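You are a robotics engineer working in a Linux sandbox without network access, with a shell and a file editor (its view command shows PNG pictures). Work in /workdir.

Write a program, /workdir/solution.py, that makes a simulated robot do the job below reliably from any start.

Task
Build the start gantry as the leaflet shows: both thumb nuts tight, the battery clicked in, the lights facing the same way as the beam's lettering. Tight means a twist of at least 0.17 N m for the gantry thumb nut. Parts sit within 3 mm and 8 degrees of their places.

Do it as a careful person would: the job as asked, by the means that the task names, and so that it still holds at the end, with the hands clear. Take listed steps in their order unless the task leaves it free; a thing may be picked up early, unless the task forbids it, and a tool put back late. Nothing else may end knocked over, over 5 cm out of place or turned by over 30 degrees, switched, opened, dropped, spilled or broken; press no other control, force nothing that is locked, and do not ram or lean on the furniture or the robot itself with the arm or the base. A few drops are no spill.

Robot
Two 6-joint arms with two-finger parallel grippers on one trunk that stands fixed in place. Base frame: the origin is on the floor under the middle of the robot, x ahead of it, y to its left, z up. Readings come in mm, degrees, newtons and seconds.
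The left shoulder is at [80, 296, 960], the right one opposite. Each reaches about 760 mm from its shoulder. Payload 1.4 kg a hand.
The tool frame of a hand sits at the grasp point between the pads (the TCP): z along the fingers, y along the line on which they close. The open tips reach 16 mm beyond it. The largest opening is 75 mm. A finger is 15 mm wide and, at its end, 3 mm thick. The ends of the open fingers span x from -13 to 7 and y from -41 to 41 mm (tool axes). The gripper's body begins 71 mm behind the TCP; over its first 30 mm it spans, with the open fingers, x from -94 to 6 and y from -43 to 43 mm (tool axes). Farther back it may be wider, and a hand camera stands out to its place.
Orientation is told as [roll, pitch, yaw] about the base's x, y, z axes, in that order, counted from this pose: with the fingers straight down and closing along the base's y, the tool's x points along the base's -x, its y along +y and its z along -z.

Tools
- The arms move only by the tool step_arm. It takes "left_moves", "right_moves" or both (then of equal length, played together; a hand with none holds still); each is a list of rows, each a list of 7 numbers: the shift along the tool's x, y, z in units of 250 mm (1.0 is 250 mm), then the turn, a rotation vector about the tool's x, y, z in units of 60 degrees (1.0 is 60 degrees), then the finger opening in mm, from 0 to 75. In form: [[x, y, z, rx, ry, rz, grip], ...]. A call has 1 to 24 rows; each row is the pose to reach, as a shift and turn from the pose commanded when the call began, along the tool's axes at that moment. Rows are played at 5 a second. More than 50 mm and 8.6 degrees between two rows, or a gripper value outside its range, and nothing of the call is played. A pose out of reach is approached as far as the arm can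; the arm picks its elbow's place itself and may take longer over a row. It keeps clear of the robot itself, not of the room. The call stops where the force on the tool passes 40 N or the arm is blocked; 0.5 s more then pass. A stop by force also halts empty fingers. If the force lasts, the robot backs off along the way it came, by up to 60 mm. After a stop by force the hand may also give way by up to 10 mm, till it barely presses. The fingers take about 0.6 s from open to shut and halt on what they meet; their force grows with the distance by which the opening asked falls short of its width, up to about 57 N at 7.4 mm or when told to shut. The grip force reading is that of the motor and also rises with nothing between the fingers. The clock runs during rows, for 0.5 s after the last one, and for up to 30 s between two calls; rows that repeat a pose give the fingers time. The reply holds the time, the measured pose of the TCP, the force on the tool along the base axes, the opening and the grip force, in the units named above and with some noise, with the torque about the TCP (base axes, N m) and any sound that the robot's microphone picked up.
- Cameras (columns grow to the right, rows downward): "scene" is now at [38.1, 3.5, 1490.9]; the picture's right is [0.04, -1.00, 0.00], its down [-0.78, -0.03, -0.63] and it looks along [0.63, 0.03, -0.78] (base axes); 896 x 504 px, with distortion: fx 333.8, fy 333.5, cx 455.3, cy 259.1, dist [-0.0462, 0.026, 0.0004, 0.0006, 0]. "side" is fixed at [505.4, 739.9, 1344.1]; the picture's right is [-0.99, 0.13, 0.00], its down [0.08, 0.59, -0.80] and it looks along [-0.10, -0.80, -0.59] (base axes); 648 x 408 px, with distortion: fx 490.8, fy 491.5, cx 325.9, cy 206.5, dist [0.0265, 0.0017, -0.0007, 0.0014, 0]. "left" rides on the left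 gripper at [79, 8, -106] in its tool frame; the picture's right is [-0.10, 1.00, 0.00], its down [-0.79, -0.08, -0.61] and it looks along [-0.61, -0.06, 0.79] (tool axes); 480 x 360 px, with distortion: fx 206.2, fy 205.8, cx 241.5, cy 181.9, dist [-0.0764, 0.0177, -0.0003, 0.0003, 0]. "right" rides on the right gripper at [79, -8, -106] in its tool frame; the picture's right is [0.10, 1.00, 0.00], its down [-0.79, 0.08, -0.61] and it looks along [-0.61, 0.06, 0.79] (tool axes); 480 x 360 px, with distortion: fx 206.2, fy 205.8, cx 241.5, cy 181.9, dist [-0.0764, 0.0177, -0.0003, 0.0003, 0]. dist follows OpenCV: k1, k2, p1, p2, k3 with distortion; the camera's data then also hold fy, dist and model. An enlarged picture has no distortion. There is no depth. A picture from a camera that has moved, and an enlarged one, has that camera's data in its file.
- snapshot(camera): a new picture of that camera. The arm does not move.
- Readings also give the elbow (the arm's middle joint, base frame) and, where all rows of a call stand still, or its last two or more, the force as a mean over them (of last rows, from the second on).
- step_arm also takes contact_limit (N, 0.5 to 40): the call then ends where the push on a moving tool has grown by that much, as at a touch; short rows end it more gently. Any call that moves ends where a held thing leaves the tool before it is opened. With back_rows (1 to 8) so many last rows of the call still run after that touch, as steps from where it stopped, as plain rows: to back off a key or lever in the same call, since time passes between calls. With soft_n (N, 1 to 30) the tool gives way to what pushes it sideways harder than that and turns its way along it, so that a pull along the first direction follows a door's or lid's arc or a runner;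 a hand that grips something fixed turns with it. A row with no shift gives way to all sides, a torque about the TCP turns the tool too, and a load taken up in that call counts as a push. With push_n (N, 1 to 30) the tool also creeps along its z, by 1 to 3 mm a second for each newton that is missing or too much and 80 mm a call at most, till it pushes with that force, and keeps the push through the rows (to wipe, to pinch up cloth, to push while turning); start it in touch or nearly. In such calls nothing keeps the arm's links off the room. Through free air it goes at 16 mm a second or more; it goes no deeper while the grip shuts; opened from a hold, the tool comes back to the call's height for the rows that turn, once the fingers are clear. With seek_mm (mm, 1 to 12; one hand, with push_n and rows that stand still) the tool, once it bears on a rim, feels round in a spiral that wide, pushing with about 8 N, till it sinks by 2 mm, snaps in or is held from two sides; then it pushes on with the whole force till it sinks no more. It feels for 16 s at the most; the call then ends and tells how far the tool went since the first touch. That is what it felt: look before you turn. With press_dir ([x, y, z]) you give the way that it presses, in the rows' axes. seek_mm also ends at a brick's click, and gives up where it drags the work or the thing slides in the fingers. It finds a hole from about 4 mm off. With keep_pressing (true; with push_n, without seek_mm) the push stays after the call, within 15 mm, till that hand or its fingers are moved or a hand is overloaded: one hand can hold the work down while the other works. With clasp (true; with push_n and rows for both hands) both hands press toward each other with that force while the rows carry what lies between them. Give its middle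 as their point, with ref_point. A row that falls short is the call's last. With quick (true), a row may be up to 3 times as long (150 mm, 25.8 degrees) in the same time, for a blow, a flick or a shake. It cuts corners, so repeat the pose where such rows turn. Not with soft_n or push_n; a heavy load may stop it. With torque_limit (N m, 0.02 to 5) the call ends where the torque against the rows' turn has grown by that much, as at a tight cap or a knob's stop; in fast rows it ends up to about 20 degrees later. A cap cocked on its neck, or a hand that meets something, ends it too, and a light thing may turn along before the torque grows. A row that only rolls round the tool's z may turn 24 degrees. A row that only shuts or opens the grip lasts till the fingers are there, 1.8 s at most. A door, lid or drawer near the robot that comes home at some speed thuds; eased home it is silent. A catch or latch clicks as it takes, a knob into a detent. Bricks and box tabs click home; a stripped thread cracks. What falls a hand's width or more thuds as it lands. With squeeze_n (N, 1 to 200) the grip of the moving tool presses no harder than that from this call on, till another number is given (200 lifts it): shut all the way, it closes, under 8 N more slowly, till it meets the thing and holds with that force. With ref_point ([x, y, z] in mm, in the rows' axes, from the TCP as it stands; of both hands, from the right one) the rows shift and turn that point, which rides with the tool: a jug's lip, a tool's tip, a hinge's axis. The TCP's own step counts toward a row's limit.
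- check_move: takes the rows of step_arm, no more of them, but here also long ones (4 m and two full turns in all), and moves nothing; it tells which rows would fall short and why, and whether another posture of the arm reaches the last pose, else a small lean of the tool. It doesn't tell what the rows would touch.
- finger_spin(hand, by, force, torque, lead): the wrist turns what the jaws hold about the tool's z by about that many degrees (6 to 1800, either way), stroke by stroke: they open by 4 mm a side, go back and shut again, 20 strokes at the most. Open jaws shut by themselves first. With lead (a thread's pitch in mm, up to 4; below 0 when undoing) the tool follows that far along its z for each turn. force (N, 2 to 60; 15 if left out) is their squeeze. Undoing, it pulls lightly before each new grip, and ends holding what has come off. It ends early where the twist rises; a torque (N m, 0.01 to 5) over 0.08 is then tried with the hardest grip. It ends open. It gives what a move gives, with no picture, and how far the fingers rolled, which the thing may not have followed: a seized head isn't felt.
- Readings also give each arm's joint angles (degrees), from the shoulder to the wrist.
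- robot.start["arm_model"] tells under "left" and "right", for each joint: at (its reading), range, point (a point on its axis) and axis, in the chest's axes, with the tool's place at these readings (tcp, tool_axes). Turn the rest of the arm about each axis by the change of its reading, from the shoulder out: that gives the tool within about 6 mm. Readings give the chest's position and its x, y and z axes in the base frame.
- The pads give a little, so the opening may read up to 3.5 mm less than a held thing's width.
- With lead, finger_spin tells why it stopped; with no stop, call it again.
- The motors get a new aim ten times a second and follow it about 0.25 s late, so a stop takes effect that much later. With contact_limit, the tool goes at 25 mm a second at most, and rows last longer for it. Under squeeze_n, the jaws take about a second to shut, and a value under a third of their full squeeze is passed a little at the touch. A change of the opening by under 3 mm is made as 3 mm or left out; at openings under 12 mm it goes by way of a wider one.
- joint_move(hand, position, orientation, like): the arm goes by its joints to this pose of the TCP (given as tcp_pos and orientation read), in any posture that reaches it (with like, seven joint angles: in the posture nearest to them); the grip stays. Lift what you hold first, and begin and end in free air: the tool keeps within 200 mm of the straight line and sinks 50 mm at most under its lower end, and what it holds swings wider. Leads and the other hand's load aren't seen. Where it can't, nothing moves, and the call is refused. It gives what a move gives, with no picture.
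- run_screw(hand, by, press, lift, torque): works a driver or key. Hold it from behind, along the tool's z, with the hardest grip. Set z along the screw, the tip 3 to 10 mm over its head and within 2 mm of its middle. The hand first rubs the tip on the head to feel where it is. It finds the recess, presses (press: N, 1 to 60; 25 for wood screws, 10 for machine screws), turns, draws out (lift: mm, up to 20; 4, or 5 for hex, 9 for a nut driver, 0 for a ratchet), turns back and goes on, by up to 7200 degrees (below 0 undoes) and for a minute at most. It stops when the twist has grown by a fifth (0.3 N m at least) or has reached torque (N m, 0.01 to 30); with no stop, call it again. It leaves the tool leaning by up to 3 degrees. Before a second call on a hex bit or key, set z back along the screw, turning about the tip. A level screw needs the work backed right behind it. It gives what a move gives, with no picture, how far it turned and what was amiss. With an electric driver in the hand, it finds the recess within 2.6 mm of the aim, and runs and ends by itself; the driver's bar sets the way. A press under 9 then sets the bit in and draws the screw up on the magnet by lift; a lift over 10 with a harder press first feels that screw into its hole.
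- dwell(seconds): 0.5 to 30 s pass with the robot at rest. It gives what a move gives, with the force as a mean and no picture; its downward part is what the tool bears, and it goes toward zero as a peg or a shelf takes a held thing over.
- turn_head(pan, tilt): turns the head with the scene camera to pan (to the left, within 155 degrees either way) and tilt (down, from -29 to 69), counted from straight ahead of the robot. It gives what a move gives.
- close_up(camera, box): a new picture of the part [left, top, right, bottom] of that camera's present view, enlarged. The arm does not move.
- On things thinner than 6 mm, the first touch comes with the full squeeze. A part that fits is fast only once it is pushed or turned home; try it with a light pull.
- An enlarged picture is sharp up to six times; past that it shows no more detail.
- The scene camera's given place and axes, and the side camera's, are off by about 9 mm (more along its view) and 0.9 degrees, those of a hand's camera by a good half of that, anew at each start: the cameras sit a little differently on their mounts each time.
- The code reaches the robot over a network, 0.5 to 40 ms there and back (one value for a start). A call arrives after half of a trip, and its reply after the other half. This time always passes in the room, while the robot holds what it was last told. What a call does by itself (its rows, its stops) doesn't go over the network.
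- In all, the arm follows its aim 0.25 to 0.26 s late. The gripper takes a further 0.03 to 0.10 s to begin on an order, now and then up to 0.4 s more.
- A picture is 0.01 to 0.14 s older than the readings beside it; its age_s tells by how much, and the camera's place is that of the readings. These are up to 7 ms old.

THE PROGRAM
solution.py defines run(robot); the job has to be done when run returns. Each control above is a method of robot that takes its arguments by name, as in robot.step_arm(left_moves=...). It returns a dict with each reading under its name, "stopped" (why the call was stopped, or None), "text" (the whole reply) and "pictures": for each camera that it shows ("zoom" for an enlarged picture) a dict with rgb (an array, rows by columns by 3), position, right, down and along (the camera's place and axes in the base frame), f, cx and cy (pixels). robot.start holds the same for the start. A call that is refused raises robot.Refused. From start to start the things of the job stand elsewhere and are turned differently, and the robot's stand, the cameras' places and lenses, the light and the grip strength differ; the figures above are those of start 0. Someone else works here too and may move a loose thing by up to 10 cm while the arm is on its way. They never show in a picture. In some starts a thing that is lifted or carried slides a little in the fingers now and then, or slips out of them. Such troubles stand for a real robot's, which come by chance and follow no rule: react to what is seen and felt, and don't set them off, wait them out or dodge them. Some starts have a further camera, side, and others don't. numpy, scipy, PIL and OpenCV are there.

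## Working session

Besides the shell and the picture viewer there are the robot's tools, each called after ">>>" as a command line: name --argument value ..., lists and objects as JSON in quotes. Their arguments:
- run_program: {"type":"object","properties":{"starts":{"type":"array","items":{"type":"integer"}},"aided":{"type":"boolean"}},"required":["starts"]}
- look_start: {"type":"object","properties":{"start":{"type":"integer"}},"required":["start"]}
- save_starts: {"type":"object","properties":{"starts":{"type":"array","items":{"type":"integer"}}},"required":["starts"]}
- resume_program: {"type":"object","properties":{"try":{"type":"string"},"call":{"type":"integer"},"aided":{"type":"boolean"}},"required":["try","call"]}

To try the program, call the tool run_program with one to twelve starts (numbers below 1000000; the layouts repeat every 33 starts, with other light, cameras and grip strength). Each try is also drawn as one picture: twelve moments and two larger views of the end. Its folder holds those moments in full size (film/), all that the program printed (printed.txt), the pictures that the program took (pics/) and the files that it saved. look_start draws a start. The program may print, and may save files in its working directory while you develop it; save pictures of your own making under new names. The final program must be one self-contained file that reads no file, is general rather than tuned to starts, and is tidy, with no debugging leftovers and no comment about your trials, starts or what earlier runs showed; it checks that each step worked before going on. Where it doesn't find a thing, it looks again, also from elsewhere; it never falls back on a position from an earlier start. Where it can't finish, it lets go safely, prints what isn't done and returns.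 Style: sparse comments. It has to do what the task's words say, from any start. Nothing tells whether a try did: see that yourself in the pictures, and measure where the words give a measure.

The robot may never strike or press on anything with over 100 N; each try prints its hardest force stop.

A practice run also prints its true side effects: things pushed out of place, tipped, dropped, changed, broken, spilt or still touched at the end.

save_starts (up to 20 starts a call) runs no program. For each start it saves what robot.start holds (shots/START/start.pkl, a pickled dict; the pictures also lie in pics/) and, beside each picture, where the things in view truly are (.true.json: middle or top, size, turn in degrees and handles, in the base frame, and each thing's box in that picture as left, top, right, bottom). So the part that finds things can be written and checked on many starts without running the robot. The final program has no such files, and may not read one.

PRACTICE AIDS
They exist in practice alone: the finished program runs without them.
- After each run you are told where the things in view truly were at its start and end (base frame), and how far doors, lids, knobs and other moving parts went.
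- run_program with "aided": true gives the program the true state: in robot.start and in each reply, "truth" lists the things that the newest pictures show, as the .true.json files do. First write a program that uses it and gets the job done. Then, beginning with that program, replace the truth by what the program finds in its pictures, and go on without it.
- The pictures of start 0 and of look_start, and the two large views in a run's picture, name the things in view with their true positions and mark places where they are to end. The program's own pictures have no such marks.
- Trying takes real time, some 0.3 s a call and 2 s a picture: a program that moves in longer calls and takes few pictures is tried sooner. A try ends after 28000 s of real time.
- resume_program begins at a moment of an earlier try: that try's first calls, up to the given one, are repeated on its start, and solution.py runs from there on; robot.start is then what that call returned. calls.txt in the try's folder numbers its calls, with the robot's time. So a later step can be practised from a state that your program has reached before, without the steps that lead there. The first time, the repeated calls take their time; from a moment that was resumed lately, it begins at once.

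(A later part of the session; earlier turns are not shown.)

```bash
cd /workdir && cat src/h_job.py
```

```text
# ---------------------------------------------------------------- handling

PARKED = {hand: np.array([22 * side, -25, 30, 70, 0, 0]) * RAD for hand, side in SIDE.items()}
GAZE = np.array([-math.sin(25 * RAD), 0, math.cos(25 * RAD)])
SCENERY = ('leaflet', 'rack')
FIRM = 200


class Hands:
    """Finds, picks up, carries and puts down the things."""

    def __init__(self, robot):
        self.robot, self.belief, self.things = robot, Belief(), all_things()
        self.arms = {hand: Arm(robot, self.belief, hand) for hand in SIDE}
        self.eyes = Eyes(robot, self.belief, self.arms, self.things)
        self.grasps = {name: Grasps(thing) for name, thing in self.things.items() if thing.pinches}
        self.balls = {name: shape_balls(thing.shape, tf()) for name, thing in self.things.items()}

    def pose(self, name):
        return self.belief.pose(name)

    def held(self, hand):
        return next((name for name in self.eyes.known if self.belief.parent[name] == hand), None)

    def loose(self):
        return [name for name in self.eyes.known if name in self.grasps and self.belief.parent[name] is None]

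    def layout(self, *without):
        return [(name, self.pose(name)) for name in self.eyes.known
                if name not in without and self.belief.parent[name] not in SIDE]

    def world(self, hand, *without):
        return World(self.eyes, hand, self.layout(*without))

    def worlds(self, layout):
        return {hand: World(self.eyes, hand, layout, PARKED[OTHER[hand]]) for hand in SIDE}

    def elbow_room(self, name, poses, layout, edges=True):
        """How far a thing would keep from the others and from the table's edges, at each of these poses."""
        balls = self.balls[name]
        P = balls[:, :3] @ poses[:, :3, :3].swapaxes(1, 2) + poses[:, None, :3, 3]
        x, y, _ = np.moveaxis(apply(inv(self.pose('table')), P), -1, 0)
        spare = np.min([-x - 20, x + TABLE_DEPTH, y - 20, TABLE_WIDTH - y - 20], axis=0) + (0 if edges else 1e3)
        for other, T in layout:
            for B, half in self.things[other].shape.blocks:
                spare = np.minimum(spare, block_distance(P, T @ B, half))
        return (spare - balls[:, 3]).min(1)

    def rests(self, name, layout):
        """Free poses in which to put a thing down, tilt by tilt, with what each costs."""
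        thing = self.things[name]
        grid = lifted(list(itertools.product(range(240, 561, 20), range(-440, 441, 20))), 0)
        remote = np.hypot(grid[:, 0] - 380, np.maximum(abs(grid[:, 1]) - 60, 0) / 2)
        for (R, period), tippy in zip(thing.rests, thing.tippy):
            poses, costs = [], []
            for yaw in range(0, period, 30) if tippy < np.inf else ():
                options = np.tile(resting(thing.shape, rz(yaw * RAD) @ R, (0, 0)), (len(grid), 1, 1))
                options[:, :3, 3] += grid
                if not yaw or np.ptp((thing.shape.corners @ R.T)[:, :2], axis=0).max() > 42:
                    spare = self.elbow_room(name, options, layout)
                merit = np.where(spare > 20, np.minimum(spare, 80) - 0.4 * remote, -np.inf)
                for _ in range(12):
                    if merit.max() > -np.inf:
                        k = merit.argmax()
                        poses.append(options[k])
                        costs.append(tippy + 10 / spare[k])
                        merit[np.linalg.norm(grid - grid[k], axis=1) < 75] = -np.inf
            if poses:
                yield np.array(poses), costs

    def travel(self, hand, q, width=None):
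        arm, name = self.arms[hand], self.held(hand)
        load = shape_balls(self.things[name].shape, self.belief.local[name]) if name else np.zeros((0, 4))
        path = self.world(hand).route(arm.q, q, max(arm.width, width or 0), load)
        if width:
            arm.grip = float(width)
        arm.follow(path, 36 if name else 45)

    def park(self, hand):
        if abs(self.arms[hand].q - PARKED[hand]).max() > 8 * RAD:
            self.travel(hand, PARKED[hand])

    def look(self, hand, name, least=0.6):
        camera = hand + ' camera'
        view = self.eyes.picture(camera, self.eyes.corners(name), 6 + 3 * self.eyes.spread(camera, name))
        return self.eyes.measure([view], name, least)

    def viewpoints(self, hand, point, distance, margin, steep=(0.6, 1)):
        """Postures from which the hand's camera sees a point, the easiest first; `steep` bounds the sine of its dip."""
        arm, world = self.arms[hand], self.world(hand)
        poses = np.array([tf(point, rz(way * RAD) @ ry(lean * RAD) @ rz(roll * RAD) @ OVER)
                          for way in range(0, 360, 20) for lean in (10, 30, 50, 70) for roll in range(0, 360, 30)])
        poses = poses @ tf(-MOUNT - distance * GAZE)
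        q = arm.solve(poses)
        cameras = (poses @ tf(MOUNT))[:, :3, 3]
        dip = (cameras[:, 2] - point[2]) / distance
        good = (room(q) > 6) & (dip > steep[0]) & (dip <= steep[1])
        good[good] = world.clearance(q[good], arm.width, enough=margin + 1) > margin if good.any() else []
        for name, T in self.layout():
            good[good] = ~self.things[name].shape.hides(apply(inv(T), cameras[good]), apply(inv(T), point + (0, 0, 25)))
        return sorted(q[good], key=lambda q: abs(q - arm.q) @ JOINT_ARMS + 2000 / room(q))

    def missing(self):
        return [name for name in self.things if name not in self.eyes.known]

    def review(self, view):
        """Searches a picture for the things that have left their places, and for all that are missing."""
        moved = [name for name in self.loose() + ['base'] * (view.camera == SCENE)
                 if name in self.eyes.known and self.eyes.gone(view, name)]
        self.note(f'{moved} seem gone in {view.camera}') if moved else 0  #D
        for name in moved + self.missing():
            if view.camera == SCENE or name in self.grasps:
                self.eyes.find(view, name)

    def survey(self):
        self.review(self.eyes.overview())

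    def search(self, wanted):
        """Looks for missing things: with the head's camera, and then with the hands' from place to place."""
        for hand in SIDE:
            self.park(hand)
        self.survey()
        places = [np.array([x, y, TABLE]) for y in (130, 380, -130, -380) for x in (540, 330)]
        while places and set(wanted) & set(self.missing()):
            last = [self.pose(name)[:3, 3] for name in wanted if name in self.missing() and name in self.belief.local]
            point = places.pop(int(cdist(places, last).min(1).argmin()) if last else 0)
            hand = 'left' if point[1] > 0 else 'right'
            self.park(OTHER[hand])
            for q in self.viewpoints(hand, point, 320, 45)[:1]:
                self.travel(hand, q, 60)
                self.look(hand, 'base', 0.68)
                self.review(self.eyes.picture(hand + ' camera'))

    def calibrate(self, hand):
        """Learns where the hand's camera sits and how the joints misread, from three views of the base that agree."""
        arm, taken, agreeing, before = self.arms[hand], [], 0, self.belief.copy()
        self.park(OTHER[hand])
        for along in (40, 0, 80) * 3:
            point = self.pose('base')[:3, 3] + (0, along * SIDE[hand], 10)
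            options = self.viewpoints(hand, point, 290, 25 if agreeing else 45, (0.7, 1))[:40]
            if not options:
                continue
            self.travel(hand, max(options, key=lambda q: min([abs(q - t)[2:].sum() for t in taken], default=0)), 60)
            taken.append(arm.q)
            self.eyes.check_fingers(hand)
            if self.look(hand, 'base', least=0.73):
                agreeing += 1
            if agreeing and self.eyes.surprised:
                self.note('calibration starts afresh')  #D
                self.belief.restore(before)
                agreeing = 0
            if agreeing == 3:
                return
        if not agreeing:
            raise Trouble(f'the {hand} camera did not make out the base')

    def recognise(self, hand, name):
        """Makes sure of how a loose thing lies, from close by. Returns whether it lies about as believed."""
        thing, camera, before = self.things[name], hand + ' camera', self.pose(name)
        span = 6 + 2.5 * self.eyes.spread(camera, name)
        view = self.eyes.picture(camera, self.eyes.corners(name), span + 10)
        seen = self.eyes.identify(view, name, apply(before, thing.spine.mean(0)), span, before)
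        seen = seen._replace(pose=seen.pose @ nearest_twin(thing, seen.pose, before))
        good = seen.backed > 0.62 and seen.coloured > 0.1
        if good and np.linalg.norm(gap(seen.pose, before)[3:]) > 25 * RAD:
            self.eyes.lay(camera, name, seen)
            return False
        found = self.eyes.measure([view], name, start=seen.pose if good else None)
        if found is False:
            self.eyes.known.remove(name)
            if not self.eyes.find(self.eyes.picture(camera), name):
                self.eyes.phantoms.append((name, apply(before, thing.shape.centre)))
        return found is not False

    def approach(self, hand, name, G, width):
        """Brings the open fingers round a thing, looking at it on the way."""
        arm, world, tool = self.arms[hand], self.world(hand), self.pose(name) @ G
        hovers = arm.solve(np.array([raised(backed_off(tool, back), up) for back, up in ((85, 10), (40, 45), (60, 0), (40, 0))]))
        self.travel(hand, next((q for q in hovers if room(q) > 2 and world.clearance(q[None], width)[0] > 8), hovers[-1]), width)
        if name in self.loose() and not self.recognise(hand, name):
            raise Changed(f'the {name} does not lie as expected')
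        self.review(self.eyes.picture(hand + ' camera'))
        if name not in self.loose():
            self.look(hand, 'base')
        for back in (24, 0):
            tool = self.pose(name) @ G
            if name not in self.eyes.known or np.isinf(self.world(hand, name).cost(tool[None], width, 10, slack=1)[0]):
                raise Changed(f'the {name} is not free to be taken so')
            arm.line(*([backed_off(tool, 40), backed_off(tool, back)] if back else [raised(tool, 1.5)]))
            if self.look(hand, name, 0.55) is False:
                raise Trouble(f'the {name} is no longer there')
            if back:
                arm.settle(backed_off(self.pose(name) @ G, back), across=2.5, up=3, tilt=3, yaw=3, tries=2)
        arm.settle(self.pose(name) @ G, across=1.2, up=1.0, tilt=2.5, yaw=3, tries=4)

    def shut(self, hand, name, width, squeeze=FIRM):
        arm = self.arms[hand]
        arm.fingers(0, squeeze_n=squeeze)
        if abs(arm.width - width) > 1.5 or arm.reply[hand + '_finger_force'] < min(0.7 * squeeze, 30):
            arm.fingers(0)
        self.note(f'width {arm.width} of {width} force {arm.reply[hand + "_finger_force"]}') if squeeze == FIRM else 0  #D
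        if not width - 4.5 < arm.width < width + 2.5:
            arm.fingers(width + OPENING)
            self.belief.loosen(name, variance((4, 4, 0), (0, 0, 5)))
            raise Trouble(f'the fingers did not shut on the {name}')

    def pick(self, name, move):
        hand, grasps, belief = move.hand, self.grasps[name], self.belief
        arm, G, width = self.arms[hand], grasps.poses[move.grasp], grasps.widths[move.grasp]
        belief.relabel(name, move.twin)
        self.park(OTHER[hand])
        self.approach(hand, name, G, width + OPENING)
        self.shut(hand, name, width)
        belief.hand_over(name, hand)
        belief.loosen(name, variance((0.7, 3, 0.7), (3, 1.5, 4)), G[:3, 3])
        square = np.cross(belief.local[name][:3, :3] @ G[:3, 1], EY)
        centre = apply(belief.local[name], G[:3, 3])
        squared = tf(centre * (1, 0, 1), turn(square)) @ tf(-centre) @ belief.local[name]
        M = lever(centre - squared[:3, 3])
        belief.observe(hand, name, squared, M.T @ np.linalg.inv(variance((1e3, 0.3, 1e3), (0.6, 1e3, 0.6))) @ M)

    def check_hold(self, hand, name):
        """Measures the thing in the fingers, where it may have slid."""
        arm, about = self.arms[hand], inv(self.belief.local[name])[:3, 3]
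        for shift, angle, least in ((0.5, 1, 0.62), (5, 12, 0.52)):
            self.belief.loosen(name, variance((shift, 0.05, shift), (0.1, angle, 0.1)), about)
            if arm.width > 8 and self.look(hand, name, least) is not False:
                return
        if arm.width < 8:
            self.belief.hand_over(name, None)
            self.eyes.known.remove(name)
        raise Trouble(f'the {name} has slipped')

    def withdraw(self, hand):
        """Backs the open hand out along its fingers, or upward where that is freer."""
        arm, world = self.arms[hand], self.world(hand)
        options = []
        for back, up in ((40, 0), (30, 20), (25, 0), (0, 35), (0, 20), (12, 0)):
            q = arm.solve(np.array([raised(backed_off(arm.pose, back * k), up * k) for k in (0.3, 0.6, 1)]))
            if room(q).min() > -1:
                options.append((min(world.clearance(q, arm.width).min(), 3) - 0.1 * len(options), back, up))
        if options:
            _, back, up = max(options)
            arm.line(raised(backed_off(arm.pose, back), up), speed=12)

    def release(self, hand, name, parent):
        arm, width = self.arms[hand], self.arms[hand].width
        arm.fingers(width + 5)
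        self.belief.hand_over(name, parent)
        arm.fingers(width + OPENING)
        self.withdraw(hand)

    def fitness(self, hand, name, poses, rise=30):
        """What it costs to bring the held thing to each of these poses, and to let go of it there."""
        tools = poses @ inv(self.belief.local[name])
        world = World(self.eyes, hand, self.layout(), PARKED[OTHER[hand]])
        return world.cost(tools, self.arms[hand].width + OPENING, rise, slack=2.5)

    def put_down(self, name, hand, T=None):
        """Puts the held thing down in that pose, or where it can."""
        arm, thing = self.arms[hand], self.things[name]
        options = [(T @ thing.twins, [0] * len(thing.twins))] if T is not None else []
        for poses, extra in itertools.chain(options, [(None, None)]):
            if poses is None:
                poses, extra = (np.concatenate(a) for a in zip(*self.rests(name, self.layout())))
            costs = self.fitness(hand, name, poses) + extra
            if np.isfinite(costs.min()):
                T = poses[costs.argmin()]
                break
        else:
            raise Trouble(f'no place was found to put the {name} down')

        def tool(height):
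            return raised(T, height) @ inv(self.belief.local[name])

        self.travel(hand, arm.path([tool(28)])[0])
        self.check_hold(hand, name)
        self.look(hand, 'base', 0.68)
        self.review(self.eyes.picture(hand + ' camera'))
        if self.elbow_room(name, T[None], self.layout(), False)[0] < 5 or np.isinf(self.fitness(hand, name, T[None])[0]):
            raise Changed(f'the place for the {name} is no longer free')
        arm.line(tool(7), speed=8)
        arm.settle(tool(6), across=5, up=2.5, tilt=1.5, yaw=6, tries=3)
        point = apply(self.belief.local[name], thing.shape.centre)
        for _ in range(3):
            height = self.eyes.corners(name)[:, 2].min() - TABLE
            if arm.sink(np.clip(height + 4, 8, 12), point) < 3 or self.eyes.corners(name)[:, 2].min() - TABLE < -2:
                break
        arm.relax()
        self.note(f'put down at height {self.eyes.corners(name)[:, 2].min() - TABLE:.1f} off {gap(self.pose(name), T) / SC}')  #D
        self.release(hand, name, None)
        self.eyes.lay_as_is(name)
        self.recognise(hand, name)

    def recover(self):
        """Gets both hands clear after a mishap; what is still held stays in the hand."""
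        for hand, arm in self.arms.items():
            name = self.held(hand)
            arm.relax()
            if name and arm.width < 8:
                self.belief.hand_over(name, None)
                self.eyes.known.remove(name)
            if not self.held(hand):
                if arm.grip == 0:
                    arm.fingers(arm.width + OPENING)
                if self.world(hand).clearance(arm.q[None], arm.width)[0] < 10:
                    self.withdraw(hand)
        self.belief.loosen('base', variance((3, 3, 0), (0, 0, 1)))

    def note(self, text):  #D
        print(f'{self.robot.t:5.0f} {text}')  #D
```

```bash
cd /workdir && sed -n 1,300p src/i_build.py
```

```text
# ---------------------------------------------------------------- building

# A part's parent, the poses that fill its place there, how high above them it begins to enter and by which points,
# below which height it has entered, and its play once it sits.
Seat = collections.namedtuple('Seat', 'parent poses entry tips inside play')
NUT_SEAT, THREAD_TOP, NUT_WIDTH = PLATE + TOWER + BEAM, 149.0, 25.2
NUT_GRASP = tf((0, 0, 19.5), ry(math.pi))
NUT_TORQUE, CONTACTS = 0.38, 5.0
RODS = (-ROD_X, ROD_X)
CARRY_HEIGHTS = (14, 28, 42, 58)


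def all_seats():
    """The seats in the leaflet's order."""
    def at(xs, z, twins=spins(1)):
        return np.vstack([tf((x, 0, z)) @ twins for x in xs])

    def seat(parent, poses, entry, inside=None, tips=np.zeros((1, 3)), play=variance((0.3, 0.3, 0.3), (1, 1, 2))):
        return Seat(parent, poses, entry, tips, inside or entry - 5, play)

    seats = {'tower ' + n: seat('base', at(RODS, PLATE, spins(4)), ROD_TOP - PLATE) for n in '12'}
    seats['beam'] = seat('base', at([0], PLATE + TOWER, spins(2)), ROD_TOP - PLATE - TOWER, tips=np.outer(RODS, EX),
                         play=variance((0.4, 0.4, 0.2), (0.2, 0.05, 0.15)))
    for n in '12':
        seats['nut ' + n] = seat('base', at(RODS, THREAD_TOP, spins(24)), ROD_TOP - THREAD_TOP)
    seats['battery'] = seat('beam', at([BATTERY_X], BEAM + CONTACTS, spins(2)), 7 - CONTACTS, 1.3)
    for colour in ('red', 'green', 'yellow'):
        seats[colour + ' light'] = seat('beam', at([LIGHT_X[colour]], BEAM - PEG), PEG)
    seats['flag'] = seat('beam', at([FLAG_X], BEAM - PEG), PEG)
    return seats


def rod_thing():
    shape = Shape(1e3, 1e3)
    shape.prism(ring(3, 8), 0, ROD_TOP, ANY)
    return Thing(shape.done(), ANY, (0, 0, 0), 1, [], [(1, (-3, -2, 100), (3, 2, 158), [(0, 0, 140)])], spins(24))


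def stretch(sites):
    """How far the farther rod stands from the shoulder on its side."""
    rods = sites[:, None, :2, 3] + sites[:, None, :2, 0] * np.array(RODS)[:, None]
    return np.linalg.norm(rods[..., None, :] - [shoulder(hand)[:2] for hand in SIDE], axis=-1).min(2).max(1)


class Builder(Hands):
    """Builds the gantry step by step."""

    def __init__(self, robot):
        super().__init__(robot)
        self.seats, self.fitted, self.done, self.site = all_seats(), {}, [], None

    def persist(self, step, *args):
        """Repeats a step after mishaps and changes, till it works or they have been too many."""
        patience, shaken = 12.0, False
        while True:
            try:
                if shaken:
                    self.recover()
                return step(*args)
            except Trouble as trouble:
                self.note(f'TROUBLE {trouble}')  #D
                patience, shaken = patience - (0.7 if isinstance(trouble, Changed) else 2), True
                if patience < 0:
                    raise

    def get_ready(self):
        for hand, arm in self.arms.items():
            arm.follow([PARKED[hand]])
        self.eyes.face_table()
        self.eyes.find_table(self.eyes.overview())
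        self.survey()
        if 'base' in self.missing():
            raise Trouble('the base was not found')
        for hand in SIDE:
            self.calibrate(hand)
        self.search(self.seats)

    def free_seats(self, name):
        taken = [S[:3, 3] for other, S in self.fitted.items() if other[:-1] == name[:-1]]
        return np.array([S for S in self.seats[name].poses if all(np.linalg.norm(S[:3, 3] - p) > 50 for p in taken)])

    # ------------------------------------------------------------ a place to build on

    def sweep(self, site, height):
        """The poses that the base passes on its way to a site."""
        start = self.pose('base')
        return [('base', raised(nudged(start, gap(site, start) * k), height)) for k in np.linspace(0, 1, 5)]

    def choose_site(self):
        """Where the base should stand for the wrists to turn both nuts; the fewer things in the way, the better."""
        if self.pose('base')[1, 0] < 0:
            self.belief.relabel('base', spins(2)[1])
        start = self.pose('base')
        sites = np.array([start] + [tf((x, y, TABLE), rz(yaw * RAD)) for x in range(340, 451, 10)
                                    for y in range(-70, 71, 10) for yaw in range(75, 106, 5)])
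        far = stretch(sites)
        cost = (np.maximum(far - 390, 0) / 15 + 50 * (far > 420) + abs(sites[:, 0, 0]) * 6 + np.maximum(380 - sites[:, 0, 3], 0) / 20
                + np.linalg.norm(sites[:, :2, 3] - start[:2, 3], axis=1) / 100)
        cost[1:] += 2.5 + 100 * (self.elbow_room('base', sites[1:], []) < 8)
        for name, T in self.layout('base'):
            P = (apply(T, self.balls[name][:, :3]) - sites[1:, None, :3, 3]) @ sites[1:, :3, :3]
            spare = (block_distance(P, tf(), np.array([150, 35, 150])) - self.balls[name][:, 3]).min(1)
            cost[1:] += (spare < 18) * (100 if name in SCENERY else 2.5) + 0.5 * np.exp(-spare.clip(0) / 40)
        self.note(f'site {sites[cost.argmin(), :2, 3]} {heading(sites[cost.argmin()]) / RAD:.0f} cost {cost.min():.1f} from {start[:2, 3]}')  #D
        return sites[cost.argmin()]

    def outlook(self, name):
        """The layout as it will be when this part's turn comes, and the poses that the part then has to reach."""
        poses, names = {'base': self.site}, list(self.seats)
        for earlier in names[:names.index(name)]:
            poses[earlier] = poses[self.seats[earlier].parent] @ self.seats[earlier].poses[-(earlier[-1] == '2')]
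        goals = poses[self.seats[name].parent] @ self.seats[name].poses
        if name[-1] in '12':
            poses.pop(name[:-1] + '1', None)
        return list(poses.items()) + self.layout('base', *names[:names.index(name) + 1]), goals

    def holes(self, name):
        """The seats in which a part with a peg may wait for another grasp: any way round, in its own or the flag's hole."""
        places = {LIGHT_X.get(name.split()[0], FLAG_X), FLAG_X} if name.endswith(('light', 'flag')) else ()
        return [tf((x, 0, BEAM - PEG)) @ S for x in sorted(places) for S in spins(4)]

    def route_for(self, name, layout, goals, now=None, keep_off=(), without=()):
        layout, now = ([item for item in items or () if item[0] not in without] for items in (layout, now))

        def rests():
            yield from self.rests(name, layout + list(keep_off))
            if self.holes(name):
                yield goals[0] @ inv(self.seats[name].poses[0]) @ self.holes(name), [1.5] * len(self.holes(name))

        return plan(self.worlds(layout), self.things[name], self.grasps[name], self.pose(name), goals,
                    self.seats[name].entry + 20, rests, self.worlds(now) if now else None)

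    def route_aside(self, name, keep_off, without=()):
        """A move that puts a part where it can be fetched when its turn comes."""
        (layout, goals), now = self.outlook(name), self.layout(name)
        return self.route_for(name, layout + now, goals, now, keep_off, without)

    def unblock(self, name, route, keep_off=()):
        """Moves a loose part that keeps another from being fetched; `route` plans that one without some parts."""
        T = self.pose(name)
        spare = {other: self.elbow_room(name, T[None], [(other, self.pose(other))], False)[0] for other in self.loose()}
        near = sorted((other for other in spare if other != name and spare[other] < 130), key=spare.get)
        if not near or not route(near):
            return False
        fence = [(name, tf(shift) @ T) for shift in lifted(ring(90, 10), 0)]
        for other in sorted(near, key=lambda other: not route([other])):
            move = self.route_aside(other, fence + list(keep_off))
            if move:
                self.note(f'== {other} blocks {name}: {move.hand} {move.cost:.1f} to {move.stop[:3, 3]}')  #D
                self.transfer(other, move)
                return True
        return False

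    def face_beam(self):
        """Settles which way round the beam is to go: the way that it is easier brought to."""
        seat, (layout, goals) = all_seats()['beam'], self.outlook('beam')
        if len(goals) > 1 and 'beam' in self.eyes.known:
            moves = [self.route_for('beam', layout, goal[None]) for goal in goals]
            self.seats['beam'] = seat._replace(poses=seat.poses[[np.argmin([m.cost if m else 99 for m in moves])]])

    def clear_site(self, way):
        """Moves the parts that lie in the base's way, or that could not be fetched once the gantry stands."""
        waiting = [name for name in self.seats if name in self.eyes.known]
        for again in range(4):
            for name in [name for name in waiting if name in self.eyes.known]:
                blocking = way and self.elbow_room(name, self.pose(name)[None], way, False)[0] < 12
                later = None if blocking else self.route_for(name, *self.outlook(name))
                if later and later.cost < 12:
                    waiting.remove(name)
                    continue
                move = self.route_aside(name, way)
                if move and (not later or move.cost < later.cost + 2):
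                    self.note(f'== staging {name} blocking {blocking} later {later and later.cost} {move.hand} {move.cost:.1f} to {move.stop[:3, 3]}')  #D
                    self.transfer(name, move)
                elif later or (again and not self.unblock(name, functools.partial(self.route_aside, name, way), way)):
                    self.note(f'leaving {name} {later and later.cost}')  #D
                    waiting.remove(name)

    def transfer(self, name, move):
        self.pick(name, move)
        self.lift(move.hand, name)
        if move.stop is not None and on_beam(move.stop):
            self.insert(name, move.hand, min(self.holes(name), key=lambda S: abs(self.pose('beam') @ S - move.stop).sum()))
            del self.fitted[name]
        elif move.stop is not None:
            self.put_down(name, move.hand, move.stop)

    def lift(self, hand, name):
        self.arms[hand].line(raised(self.arms[hand].pose, 28), speed=10)
        self.check_hold(hand, name)

    def carry_base(self):
        """Takes the base to the site, with a hand at the top of each rod."""
        start, rod = self.pose('base'), rod_thing()
        height = next((h for h in CARRY_HEIGHTS if all(
            self.elbow_room(name, T[None], self.sweep(self.site, h), False)[0] > 9 for name, T in self.layout('base', 'leaflet'))), CARRY_HEIGHTS[-1])
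        grasps, worlds = Grasps(rod), self.worlds(self.layout('base'))
        for hand in SIDE:
            self.park(hand)
        for hand, side in SIDE.items():
            twins = tf((ROD_X * side, 0, 0)) @ rod.twins
            cost = grasps.costs + sum(grasps.table(worlds[hand], T @ twins, height + 5) for T in (start, self.site))
            cost += 3 * np.maximum((start @ twins[:, None] @ grasps.poses)[..., 1, 2] * side, 0)
            if np.isinf(cost.min()):
                raise Trouble(f'the {hand} hand finds no hold on the base')
            twin, grasp = np.unravel_index(cost.argmin(), cost.shape)
            self.approach(hand, 'base', twins[twin] @ grasps.poses[grasp], 22)
        for hand in SIDE:
            self.shut(hand, 'base', 6)
        start = self.pose('base')
        holds, weight = {hand: inv(start) @ arm.pose for hand, arm in self.arms.items()}, dict.fromkeys(SIDE, 4.0)

        def go(a, b, speed):
            n = math.ceil(max(np.linalg.norm(gap(b, a) * (1, 1, 1, 0, 0, 150)) / speed, 1))
            poses = np.array([nudged(a, gap(b, a) * (k + 1) / n) for k in range(n)])
            play({arm: arm.commands(arm.path(poses @ holds[hand]), weight[hand]) for hand, arm in self.arms.items()})
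            sag = {hand: (b @ holds[hand] - arm.pose)[2, 3] for hand, arm in self.arms.items()}
            self.note(f'carry sag {sag} weight {weight} off {gap(self.arms["left"].pose, b @ holds["left"]) / SC}')  #D
            if min(arm.width for arm in self.arms.values()) < 3:
                raise Trouble('the base has slipped')
            return sag

        try:
            here = start
            for k in range(4):
                sag = go(here, raised(start, height + k), 5)
                here = raised(start, height + k)
                if max(sag.values()) < 4:
                    break
                weight = {hand: np.clip(weight[hand] + sag[hand] / 3.5, 0, 10) for hand in SIDE}
            go(here, raised(self.site, height), 14)
            go(raised(self.site, height), raised(self.site, -3), 4)
        finally:
            self.set_base_down(holds)

    def set_base_down(self, holds):
        for force in (3, 5, 0):
            play({arm: ([arm.read + arm.strain(-force * EZ)] * 3, None) for arm in self.arms.values()})
        poses = [arm.pose @ inv(holds[hand]) for hand, arm in self.arms.items()]
        rods = [apply(T, (ROD_X * side, 0, ROD_TOP)) for T, side in zip(poses, SIDE.values())]
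        along = rods[0] - rods[1]
        self.belief.put('base', None, tf(np.r_[np.mean(rods, axis=0)[:2], TABLE], rz(math.atan2(along[1], along[0]))),
                        variance((3, 3, 0.3), (0.2, 0.2, 1.2)))
        for arm in self.arms.values():
            arm.fingers(22)
        for hand in SIDE:
            self.withdraw(hand)
            self.look(hand, 'base')
        self.note(f'base off site {gap(self.pose("base"), self.site) / SC}')  #D

    def make_room(self):
        self.free_hands()
        self.search(self.seats)
        self.site = self.choose_site() if self.site is None else self.site
        self.face_beam()
        if np.linalg.norm(gap(self.site, self.pose('base')) * (1, 1, 1, 0, 0, ROD_X)) > 10:
            self.clear_site(self.sweep(self.site, CARRY_HEIGHTS[-1]) + [('base', self.site)])
            self.search(self.seats)
            if any(self.elbow_room(name, self.pose(name)[None], [('base', self.site)], False)[0] < 6 for name in self.loose()):
                self.site = None
                raise Changed('the place for the base is not clear')
            self.carry_base()
        self.site = self.pose('base')
        self.clear_site([])

    def free_hands(self, but=None):
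        for hand in SIDE:
            if self.held(hand) not in (None, but):
                self.put_down(self.held(hand), hand)

    # ------------------------------------------------------------ fitting the parts

    def mount(self, name):
        """Fetches a part, by way of the table where it needs another grasp, and fits it."""
        seat = self.seats[name]
        self.free_hands(name)
        for _ in range(8):
            hand = self.belief.parent[name] if name in self.eyes.known else None
            if hand in SIDE:
                seats = self.free_seats(name)
                costs = self.fitness(hand, name, self.pose(seat.parent) @ seats, seat.entry + 20)
                if np.isfinite(costs.min()):
                    return self.insert(name, hand, seats[costs.argmin()])
                self.put_down(name, hand)
            self.survey()
            if name not in self.eyes.known:
                self.search([name])
            if name not in self.eyes.known:
                raise Trouble(f'the {name} was not found')
            route = functools.partial(self.route_for, name, self.layout(name), self.pose(seat.parent) @ self.free_seats(name), None, ())
            move = route()
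            if move is None:
                if self.unblock(name, route):
                    continue
                raise Trouble(f'no way was found to bring the {name} to its place')
            self.note(f'== {name}: {move.hand} cost {move.cost:.1f} tilt {math.acos(-(self.pose(name) @ move.twin @ self.grasps[name].poses[move.grasp])[2, 2]) / RAD:.0f} stop {None if move.stop is None else move.stop[:3, 3]}')  #D
            self.transfer(name, move)
        raise Trouble(f'the {name} was not brought into a fit grasp')
```

```bash
cd /workdir && sed -n 300,600p src/i_build.py
```

```text
        raise Trouble(f'the {name} was not brought into a fit grasp')

    def offset(self, name, S):
        """How a part lies against a seat, in the parent's axes."""
        return gap(inv(self.pose(self.seats[name].parent)) @ self.pose(name), S)

    def jostle(self):
        self.belief.loosen('base', variance((1, 1, 0.02), (0.02, 0.02, 0.4)))

    def tool(self, name, S, height):
        """The pose of the tool that holds a part so high over its seat."""
        return raised(self.pose(self.seats[name].parent) @ S, height) @ inv(self.belief.local[name])

    def mouths(self, name, S):
        seat = self.seats[name]
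        return apply(raised(self.pose(seat.parent) @ S, seat.entry), seat.tips)

    def watch(self, cameras, name, S):
        """Measures a part and its parent together, close up where they meet. Returns whether a camera saw both."""
        eyes, parent, both = self.eyes, self.seats[name].parent, False
        for camera in cameras:
            close = eyes.picture(camera, np.vstack([eyes.corners(name), self.mouths(name, S)]),
                                 6 + 2 * eyes.spread(camera, name))
            found = eyes.measure([eyes.picture(camera, eyes.corners(parent), 6), close], parent)
            both |= bool(eyes.measure([close], name) and found)
        return both

    def post_witness(self, hand, name, S):
        """Brings the other hand's camera to where it sees from the side what this hand's sees only in depth."""
        arm, other, seat = self.arms[hand], OTHER[hand], self.seats[name]
        mouths, tool = self.mouths(name, S), self.tool(name, S, seat.entry + 3)
        point, (q, low) = mouths.mean(0), arm.path([tool, self.tool(name, S, 0)])
        options = np.array(self.viewpoints(other, point, 240 + 0.4 * np.ptp(mouths[:, 1]), 25, (0.1, 0.7)))
        if len(options):
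            options = options[World(self.eyes, other, [], low).clearance(options, self.arms[other].width) > 20]
        if not len(options):
            return [hand + ' camera', SCENE]
        eyes = (fk(other, options) @ tf(MOUNT))[:, :3, 3]
        merit = np.linalg.norm(np.cross(unit(eyes - point), unit(apply(tool, MOUNT) - point)), axis=1)
        merit -= np.linspace(0, 0.15, len(options))
        for shape, T in [(Balls(hand, q, arm.width), tf()), (self.eyes.shape(hand), tool)] + [
                (self.things[thing].shape, T) for thing, T in self.layout(seat.parent)]:
            for spot in point + np.outer((3, 12), EZ):
                merit -= 0.4 * shape.hides(apply(inv(T), eyes), apply(inv(T), spot))
        self.note(f'witness merit {merit.max():.2f} of {len(options)} from {eyes[merit.argmax()] - point}')  #D
        self.travel(other, options[merit.argmax()])
        self.look(other, 'base', 0.68)
        return [hand + ' camera', other + ' camera']

    def line_up(self, hand, name, S, cameras, aside):
        """Holds a part just over its mouth, so that the shoulder alone would lower it in."""
        arm, entry = self.arms[hand], self.seats[name].entry
        arm.line(self.tool(name, S, entry + 5), speed=8)
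        for k in range(4):
            if not self.watch(cameras, name, S) and not self.watch([SCENE], name, S):
                raise Trouble(f'the {name} was not seen over its place')
            tip = self.belief.local[name][:3, 3]
            way = arm.arc(tip)
            if arm.settle(tf(3 * way + aside) @ self.tool(name, S, entry), tip, 0.3 + 0.05 * k, 1.3, 1.2,
                          0.25 if name == 'beam' else 1.2, way=way):
                break
        self.note(f'aligned {k} {self.offset(name, S) / SC} way {way[:2]} sd {np.sqrt(np.diag(self.belief.doubt(self.seats[name].parent, name))) / SC}')  #D

    def within(self, name, S, height):
        """Whether a part is in line with its seat, and lower over it than that."""
        off = self.offset(name, S)
        return off[2] < height and np.linalg.norm(off[:2]) < 4

    def enter(self, hand, name, S, cameras):
        """Lowers a part into its mouth, and rubs it about if it bears on the rim. Returns whether it is in."""
        arm, inside, tip = self.arms[hand], self.seats[name].inside, self.belief.local[name][:3, 3]
        arm.sink(12, tip)
        self.note(f'sunk {self.offset(name, S) / SC}')  #D
        if not self.within(name, S, inside):
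            arm.wiggle(tip, 1.5, 4)
            self.note(f'wiggled {self.offset(name, S) / SC}')  #D
        self.jostle()
        self.watch(cameras, name, S)
        self.note(f'seen {self.offset(name, S) / SC}')  #D
        return self.within(name, S, inside)

    def run_home(self, hand, name, S, cameras):
        """Takes a part that has entered all the way down. Returns whether it got there."""
        arm, tip = self.arms[hand], self.belief.local[name][:3, 3]
        for level in (90, 14, 0):
            if level < self.offset(name, S)[2] - 8:
                arm.line(self.tool(name, S, level), speed=8)
                self.jostle()
                self.watch(cameras, name, S)
                self.note(f'lowered {self.offset(name, S) / SC}')  #D
        for again in range(3):
            if again:
                arm.wiggle(tip, 1.5, 6)
            arm.press(8, tip)
            self.jostle()
            self.watch(cameras, name, S)
            self.note(f'pressed {self.offset(name, S) / SC}')  #D
            if self.within(name, S, 1.2):
                return True
        return False

    def insert(self, name, hand, S):
        arm, seat = self.arms[hand], self.seats[name]
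        self.park(OTHER[hand])
        self.travel(hand, arm.path([self.tool(name, S, seat.entry + 20)])[0])
        self.check_hold(hand, name)
        self.look(hand, seat.parent)
        cameras = self.post_witness(hand, name, S)
        for each in self.arms.values():
            each.heard = ''
        for attempt in range(6):
            self.line_up(hand, name, S, cameras, rz(2.4 * attempt) @ EX * 0.7 * (attempt > 1))
            if self.enter(hand, name, S, cameras) and self.run_home(hand, name, S, cameras):
                break
            arm.relax()
        else:
            raise Trouble(f'the {name} did not go in')
        arm.relax()
        self.jostle()
        self.release(hand, name, seat.parent)
        self.fitted[name] = S
        if not (name == 'battery' and self.clicked()):
            self.confirm(name, cameras)

    def confirm(self, name, cameras=()):
        """Makes sure that a fitted part sits in its seat, from these cameras or else from wherever it shows."""
        seat, S = self.seats[name], self.fitted[name]
        self.belief.put(name, seat.parent, S, variance((1, 1, 2), (2, 2, 3)))
        seen = self.watch(cameras, name, S) or self.watch([SCENE], name, S)
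        for hand in sorted(SIDE, key=lambda hand: -SIDE[hand] * self.pose(name)[1, 3]) if not seen else ():
            self.park(OTHER[hand])
            for q in self.viewpoints(hand, self.eyes.corners(name).mean(0), 220, 25, (0.3, 0.9))[:9:4]:
                if not seen:
                    self.travel(hand, q)
                    seen = self.watch([hand + ' camera'], name, S)
        off = self.offset(name, S)
        self.note(f'seated {seen} {off / SC}')  #D
        if seen and self.within(name, S, 2.5) and np.linalg.norm(off[3:5]) < 6 * RAD:
            return self.belief.put(name, seat.parent, S, seat.play)
        del self.fitted[name]
        self.belief.hand_over(name, None)
        if not seen:
            self.eyes.known.remove(name)
        raise Trouble(f'the {name} does not sit in its place')

    # ------------------------------------------------------------ making parts fast

    def stroke(self, hand, name):
        """The joint angles of the longest clockwise stroke round a nut, and the grasp that begins it."""
        N = tf(self.pose(name)[:3, 3])
        angles = np.arange(360, -361, -7.8) * RAD
        tools = np.array([N @ tf(R=rz(a)) @ NUT_GRASP for a in angles])
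        path = self.arms[hand].solve(tools)
        good = room(path) > 0.5
        good[good] = self.worlds(self.layout(name))[hand].clearance(path[good], NUT_WIDTH + OPENING) > -2 if good.any() else []
        runs = [list(run) for ok, run in itertools.groupby(range(len(path)), lambda k: good[k]) if ok]
        run = max(runs, key=len, default=[])
        return tools[run], path[run]

    def tighten(self, hand, name):
        """Twists a nut harder and harder in a firm grip. Returns whether it stood the torque."""
        arm, turned, torques = self.arms[hand], 0.0, [0.0]
        self.shut(hand, name, NUT_WIDTH)
        for k in range(40):
            turned += arm.twist(min(0.42 + 0.015 * k, 0.8), 3)
            torques.append(arm.reply[hand + '_moment'][2])
            if min(torques[-2:]) > NUT_TORQUE or turned > (50 if max(torques) > 0.15 else 12):
                break
        self.note(f'twists {np.array(torques)} turned {turned:.1f}')  #D
        arm.relax()
        return min(torques[-2:]) > NUT_TORQUE

    def screw(self, name):
        """Runs a nut down stroke by stroke, in a light grip that would slip at the seat, and then tightens it."""
        hand = max(SIDE, key=lambda hand: len(self.stroke(hand, name)[0]))
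        arm, cameras = self.arms[hand], [hand + ' camera']
        S = tf(np.r_[self.fitted[name][:2, 3], NUT_SEAT])
        tools, path = self.stroke(hand, name)
        self.note(f'== screw {name} {hand} stroke {7.8 * len(path)}')  #D
        if len(path) < 6:
            raise Trouble(f'no hand can turn the {name}')
        self.park(OTHER[hand])
        self.approach(hand, name, inv(self.pose(name)) @ tools[2], NUT_WIDTH + OPENING)
        stalled = False
        for _ in range(4000 // len(path) // 7):
            tools, path = self.stroke(hand, name)
            arm.settle(tools[0], across=1.5, up=1.2, tilt=3, yaw=25, tries=2)
            if stalled and self.tighten(hand, name):
                break
            self.shut(hand, name, NUT_WIDTH, 14)
            commands, way = arm.commands(self.stroke(hand, name)[1][1 + 4 * stalled:], -3)
            try:
                arm.send(commands[:-1], way, torque_limit=0.1)
                stalled = np.linalg.norm(gap(arm.pose, tools[-1])[:2]) > 5
            except Stopped as e:
                self.note(f'stopped {e}'[:70])  #D
                stalled = True
            self.note(f'stroke off {gap(arm.pose, tools[-1]) / SC} lag {(ik(hand, arm.aim) - arm.read)[5] / RAD:.1f} m {arm.reply[hand + "_moment"][2]}')  #D
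            arm.fingers(NUT_WIDTH + OPENING)
            self.jostle()
            self.belief.loosen(name, variance((0.1, 0.1, 0.7), (0.2, 0.2, 0)))
            self.wind_back(hand, name)
            self.watch(cameras, name, S)
            self.fitted[name] = raised(S, self.offset(name, S)[2])
            stalled |= self.offset(name, S)[2] < -0.3
            self.note(f'   nut {self.offset(name, S)[:3]} base {self.pose("base")[:2, 3]} {heading(self.pose("base")) / RAD:.1f}')  #D
        else:
            raise Trouble(f'the {name} did not come tight')
        self.let_go(hand)
        self.fitted[name] = S
        self.confirm(name, cameras)

    def wind_back(self, hand, name):
        arm, path = self.arms[hand], self.stroke(hand, name)[1]
        arm.follow(path[max(np.linalg.norm(path - arm.q, axis=1).argmin() - 1, 0)::-1], 48)

    def clicked(self):
        return any(sound in arm.heard for arm in self.arms.values() for sound in ('snap', 'click'))

    def click_in(self, name):
        """Takes a part that stands in its socket from above, where the wrist bears least, and presses till it clicks."""
        grasps, options = self.grasps[name], []
        for (hand, world), twin in itertools.product(self.worlds(self.layout(name)).items(), self.things[name].twins):
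            T = self.pose(name) @ twin
            cost = grasps.table(world, [T], 10)[0] + grasps.costs
            options += [(cost[g] + abs(jacobian(hand, ik(hand, T @ grasps.poses[g]), T[:3, 3])[2, 3:]).max() / 15,
                         hand, twin @ grasps.poses[g], grasps.widths[g]) for g in np.nonzero(np.isfinite(cost))[0]]
        if not options:
            raise Trouble(f'no hand can press the {name}')
        cost, hand, G, width = min(options, key=lambda option: option[0])
        self.note(f'== click {hand} cost {cost:.1f} tilt {math.acos(-G[2, 2]) / RAD:.0f}')  #D
        arm = self.arms[hand]
        self.park(OTHER[hand])
        self.approach(hand, name, G, width + OPENING)
        self.shut(hand, name, width)
        tip = apply(inv(arm.pose), self.pose(name)[:3, 3])
        for force in range(9, 34, 3):
            arm.press(force, tip)
            self.note(f'pressed {force} {apply(arm.pose, tip) - self.pose(name)[:3, 3]} {arm.reply[hand + "_contact_force"]}')  #D
            if self.clicked():
                break
        arm.relax()
        self.let_go(hand)
        if not self.clicked():
            raise Trouble(f'the {name} did not click')

    def let_go(self, hand):
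        self.arms[hand].fingers(self.arms[hand].width + OPENING)
        self.jostle()
        self.withdraw(hand)

    def step(self, name):
        if name not in self.fitted:
            self.mount(name)
        elif not (name == 'battery' and self.clicked()):
            self.confirm(name)
        if name.startswith('nut'):
            self.screw(name)
        if name == 'battery':
            if not self.clicked():
                self.click_in(name)
            self.fitted[name] = raised(self.fitted[name], BEAM - self.fitted[name][2, 3])
            self.belief.put(name, 'beam', self.fitted[name], self.seats[name].play)
        self.done.append(name)

    def build(self):
        self.persist(self.get_ready)
        self.persist(self.make_room)
        for name in self.seats:
            self.persist(self.step, name)
        for hand in SIDE:
            self.park(hand)
```

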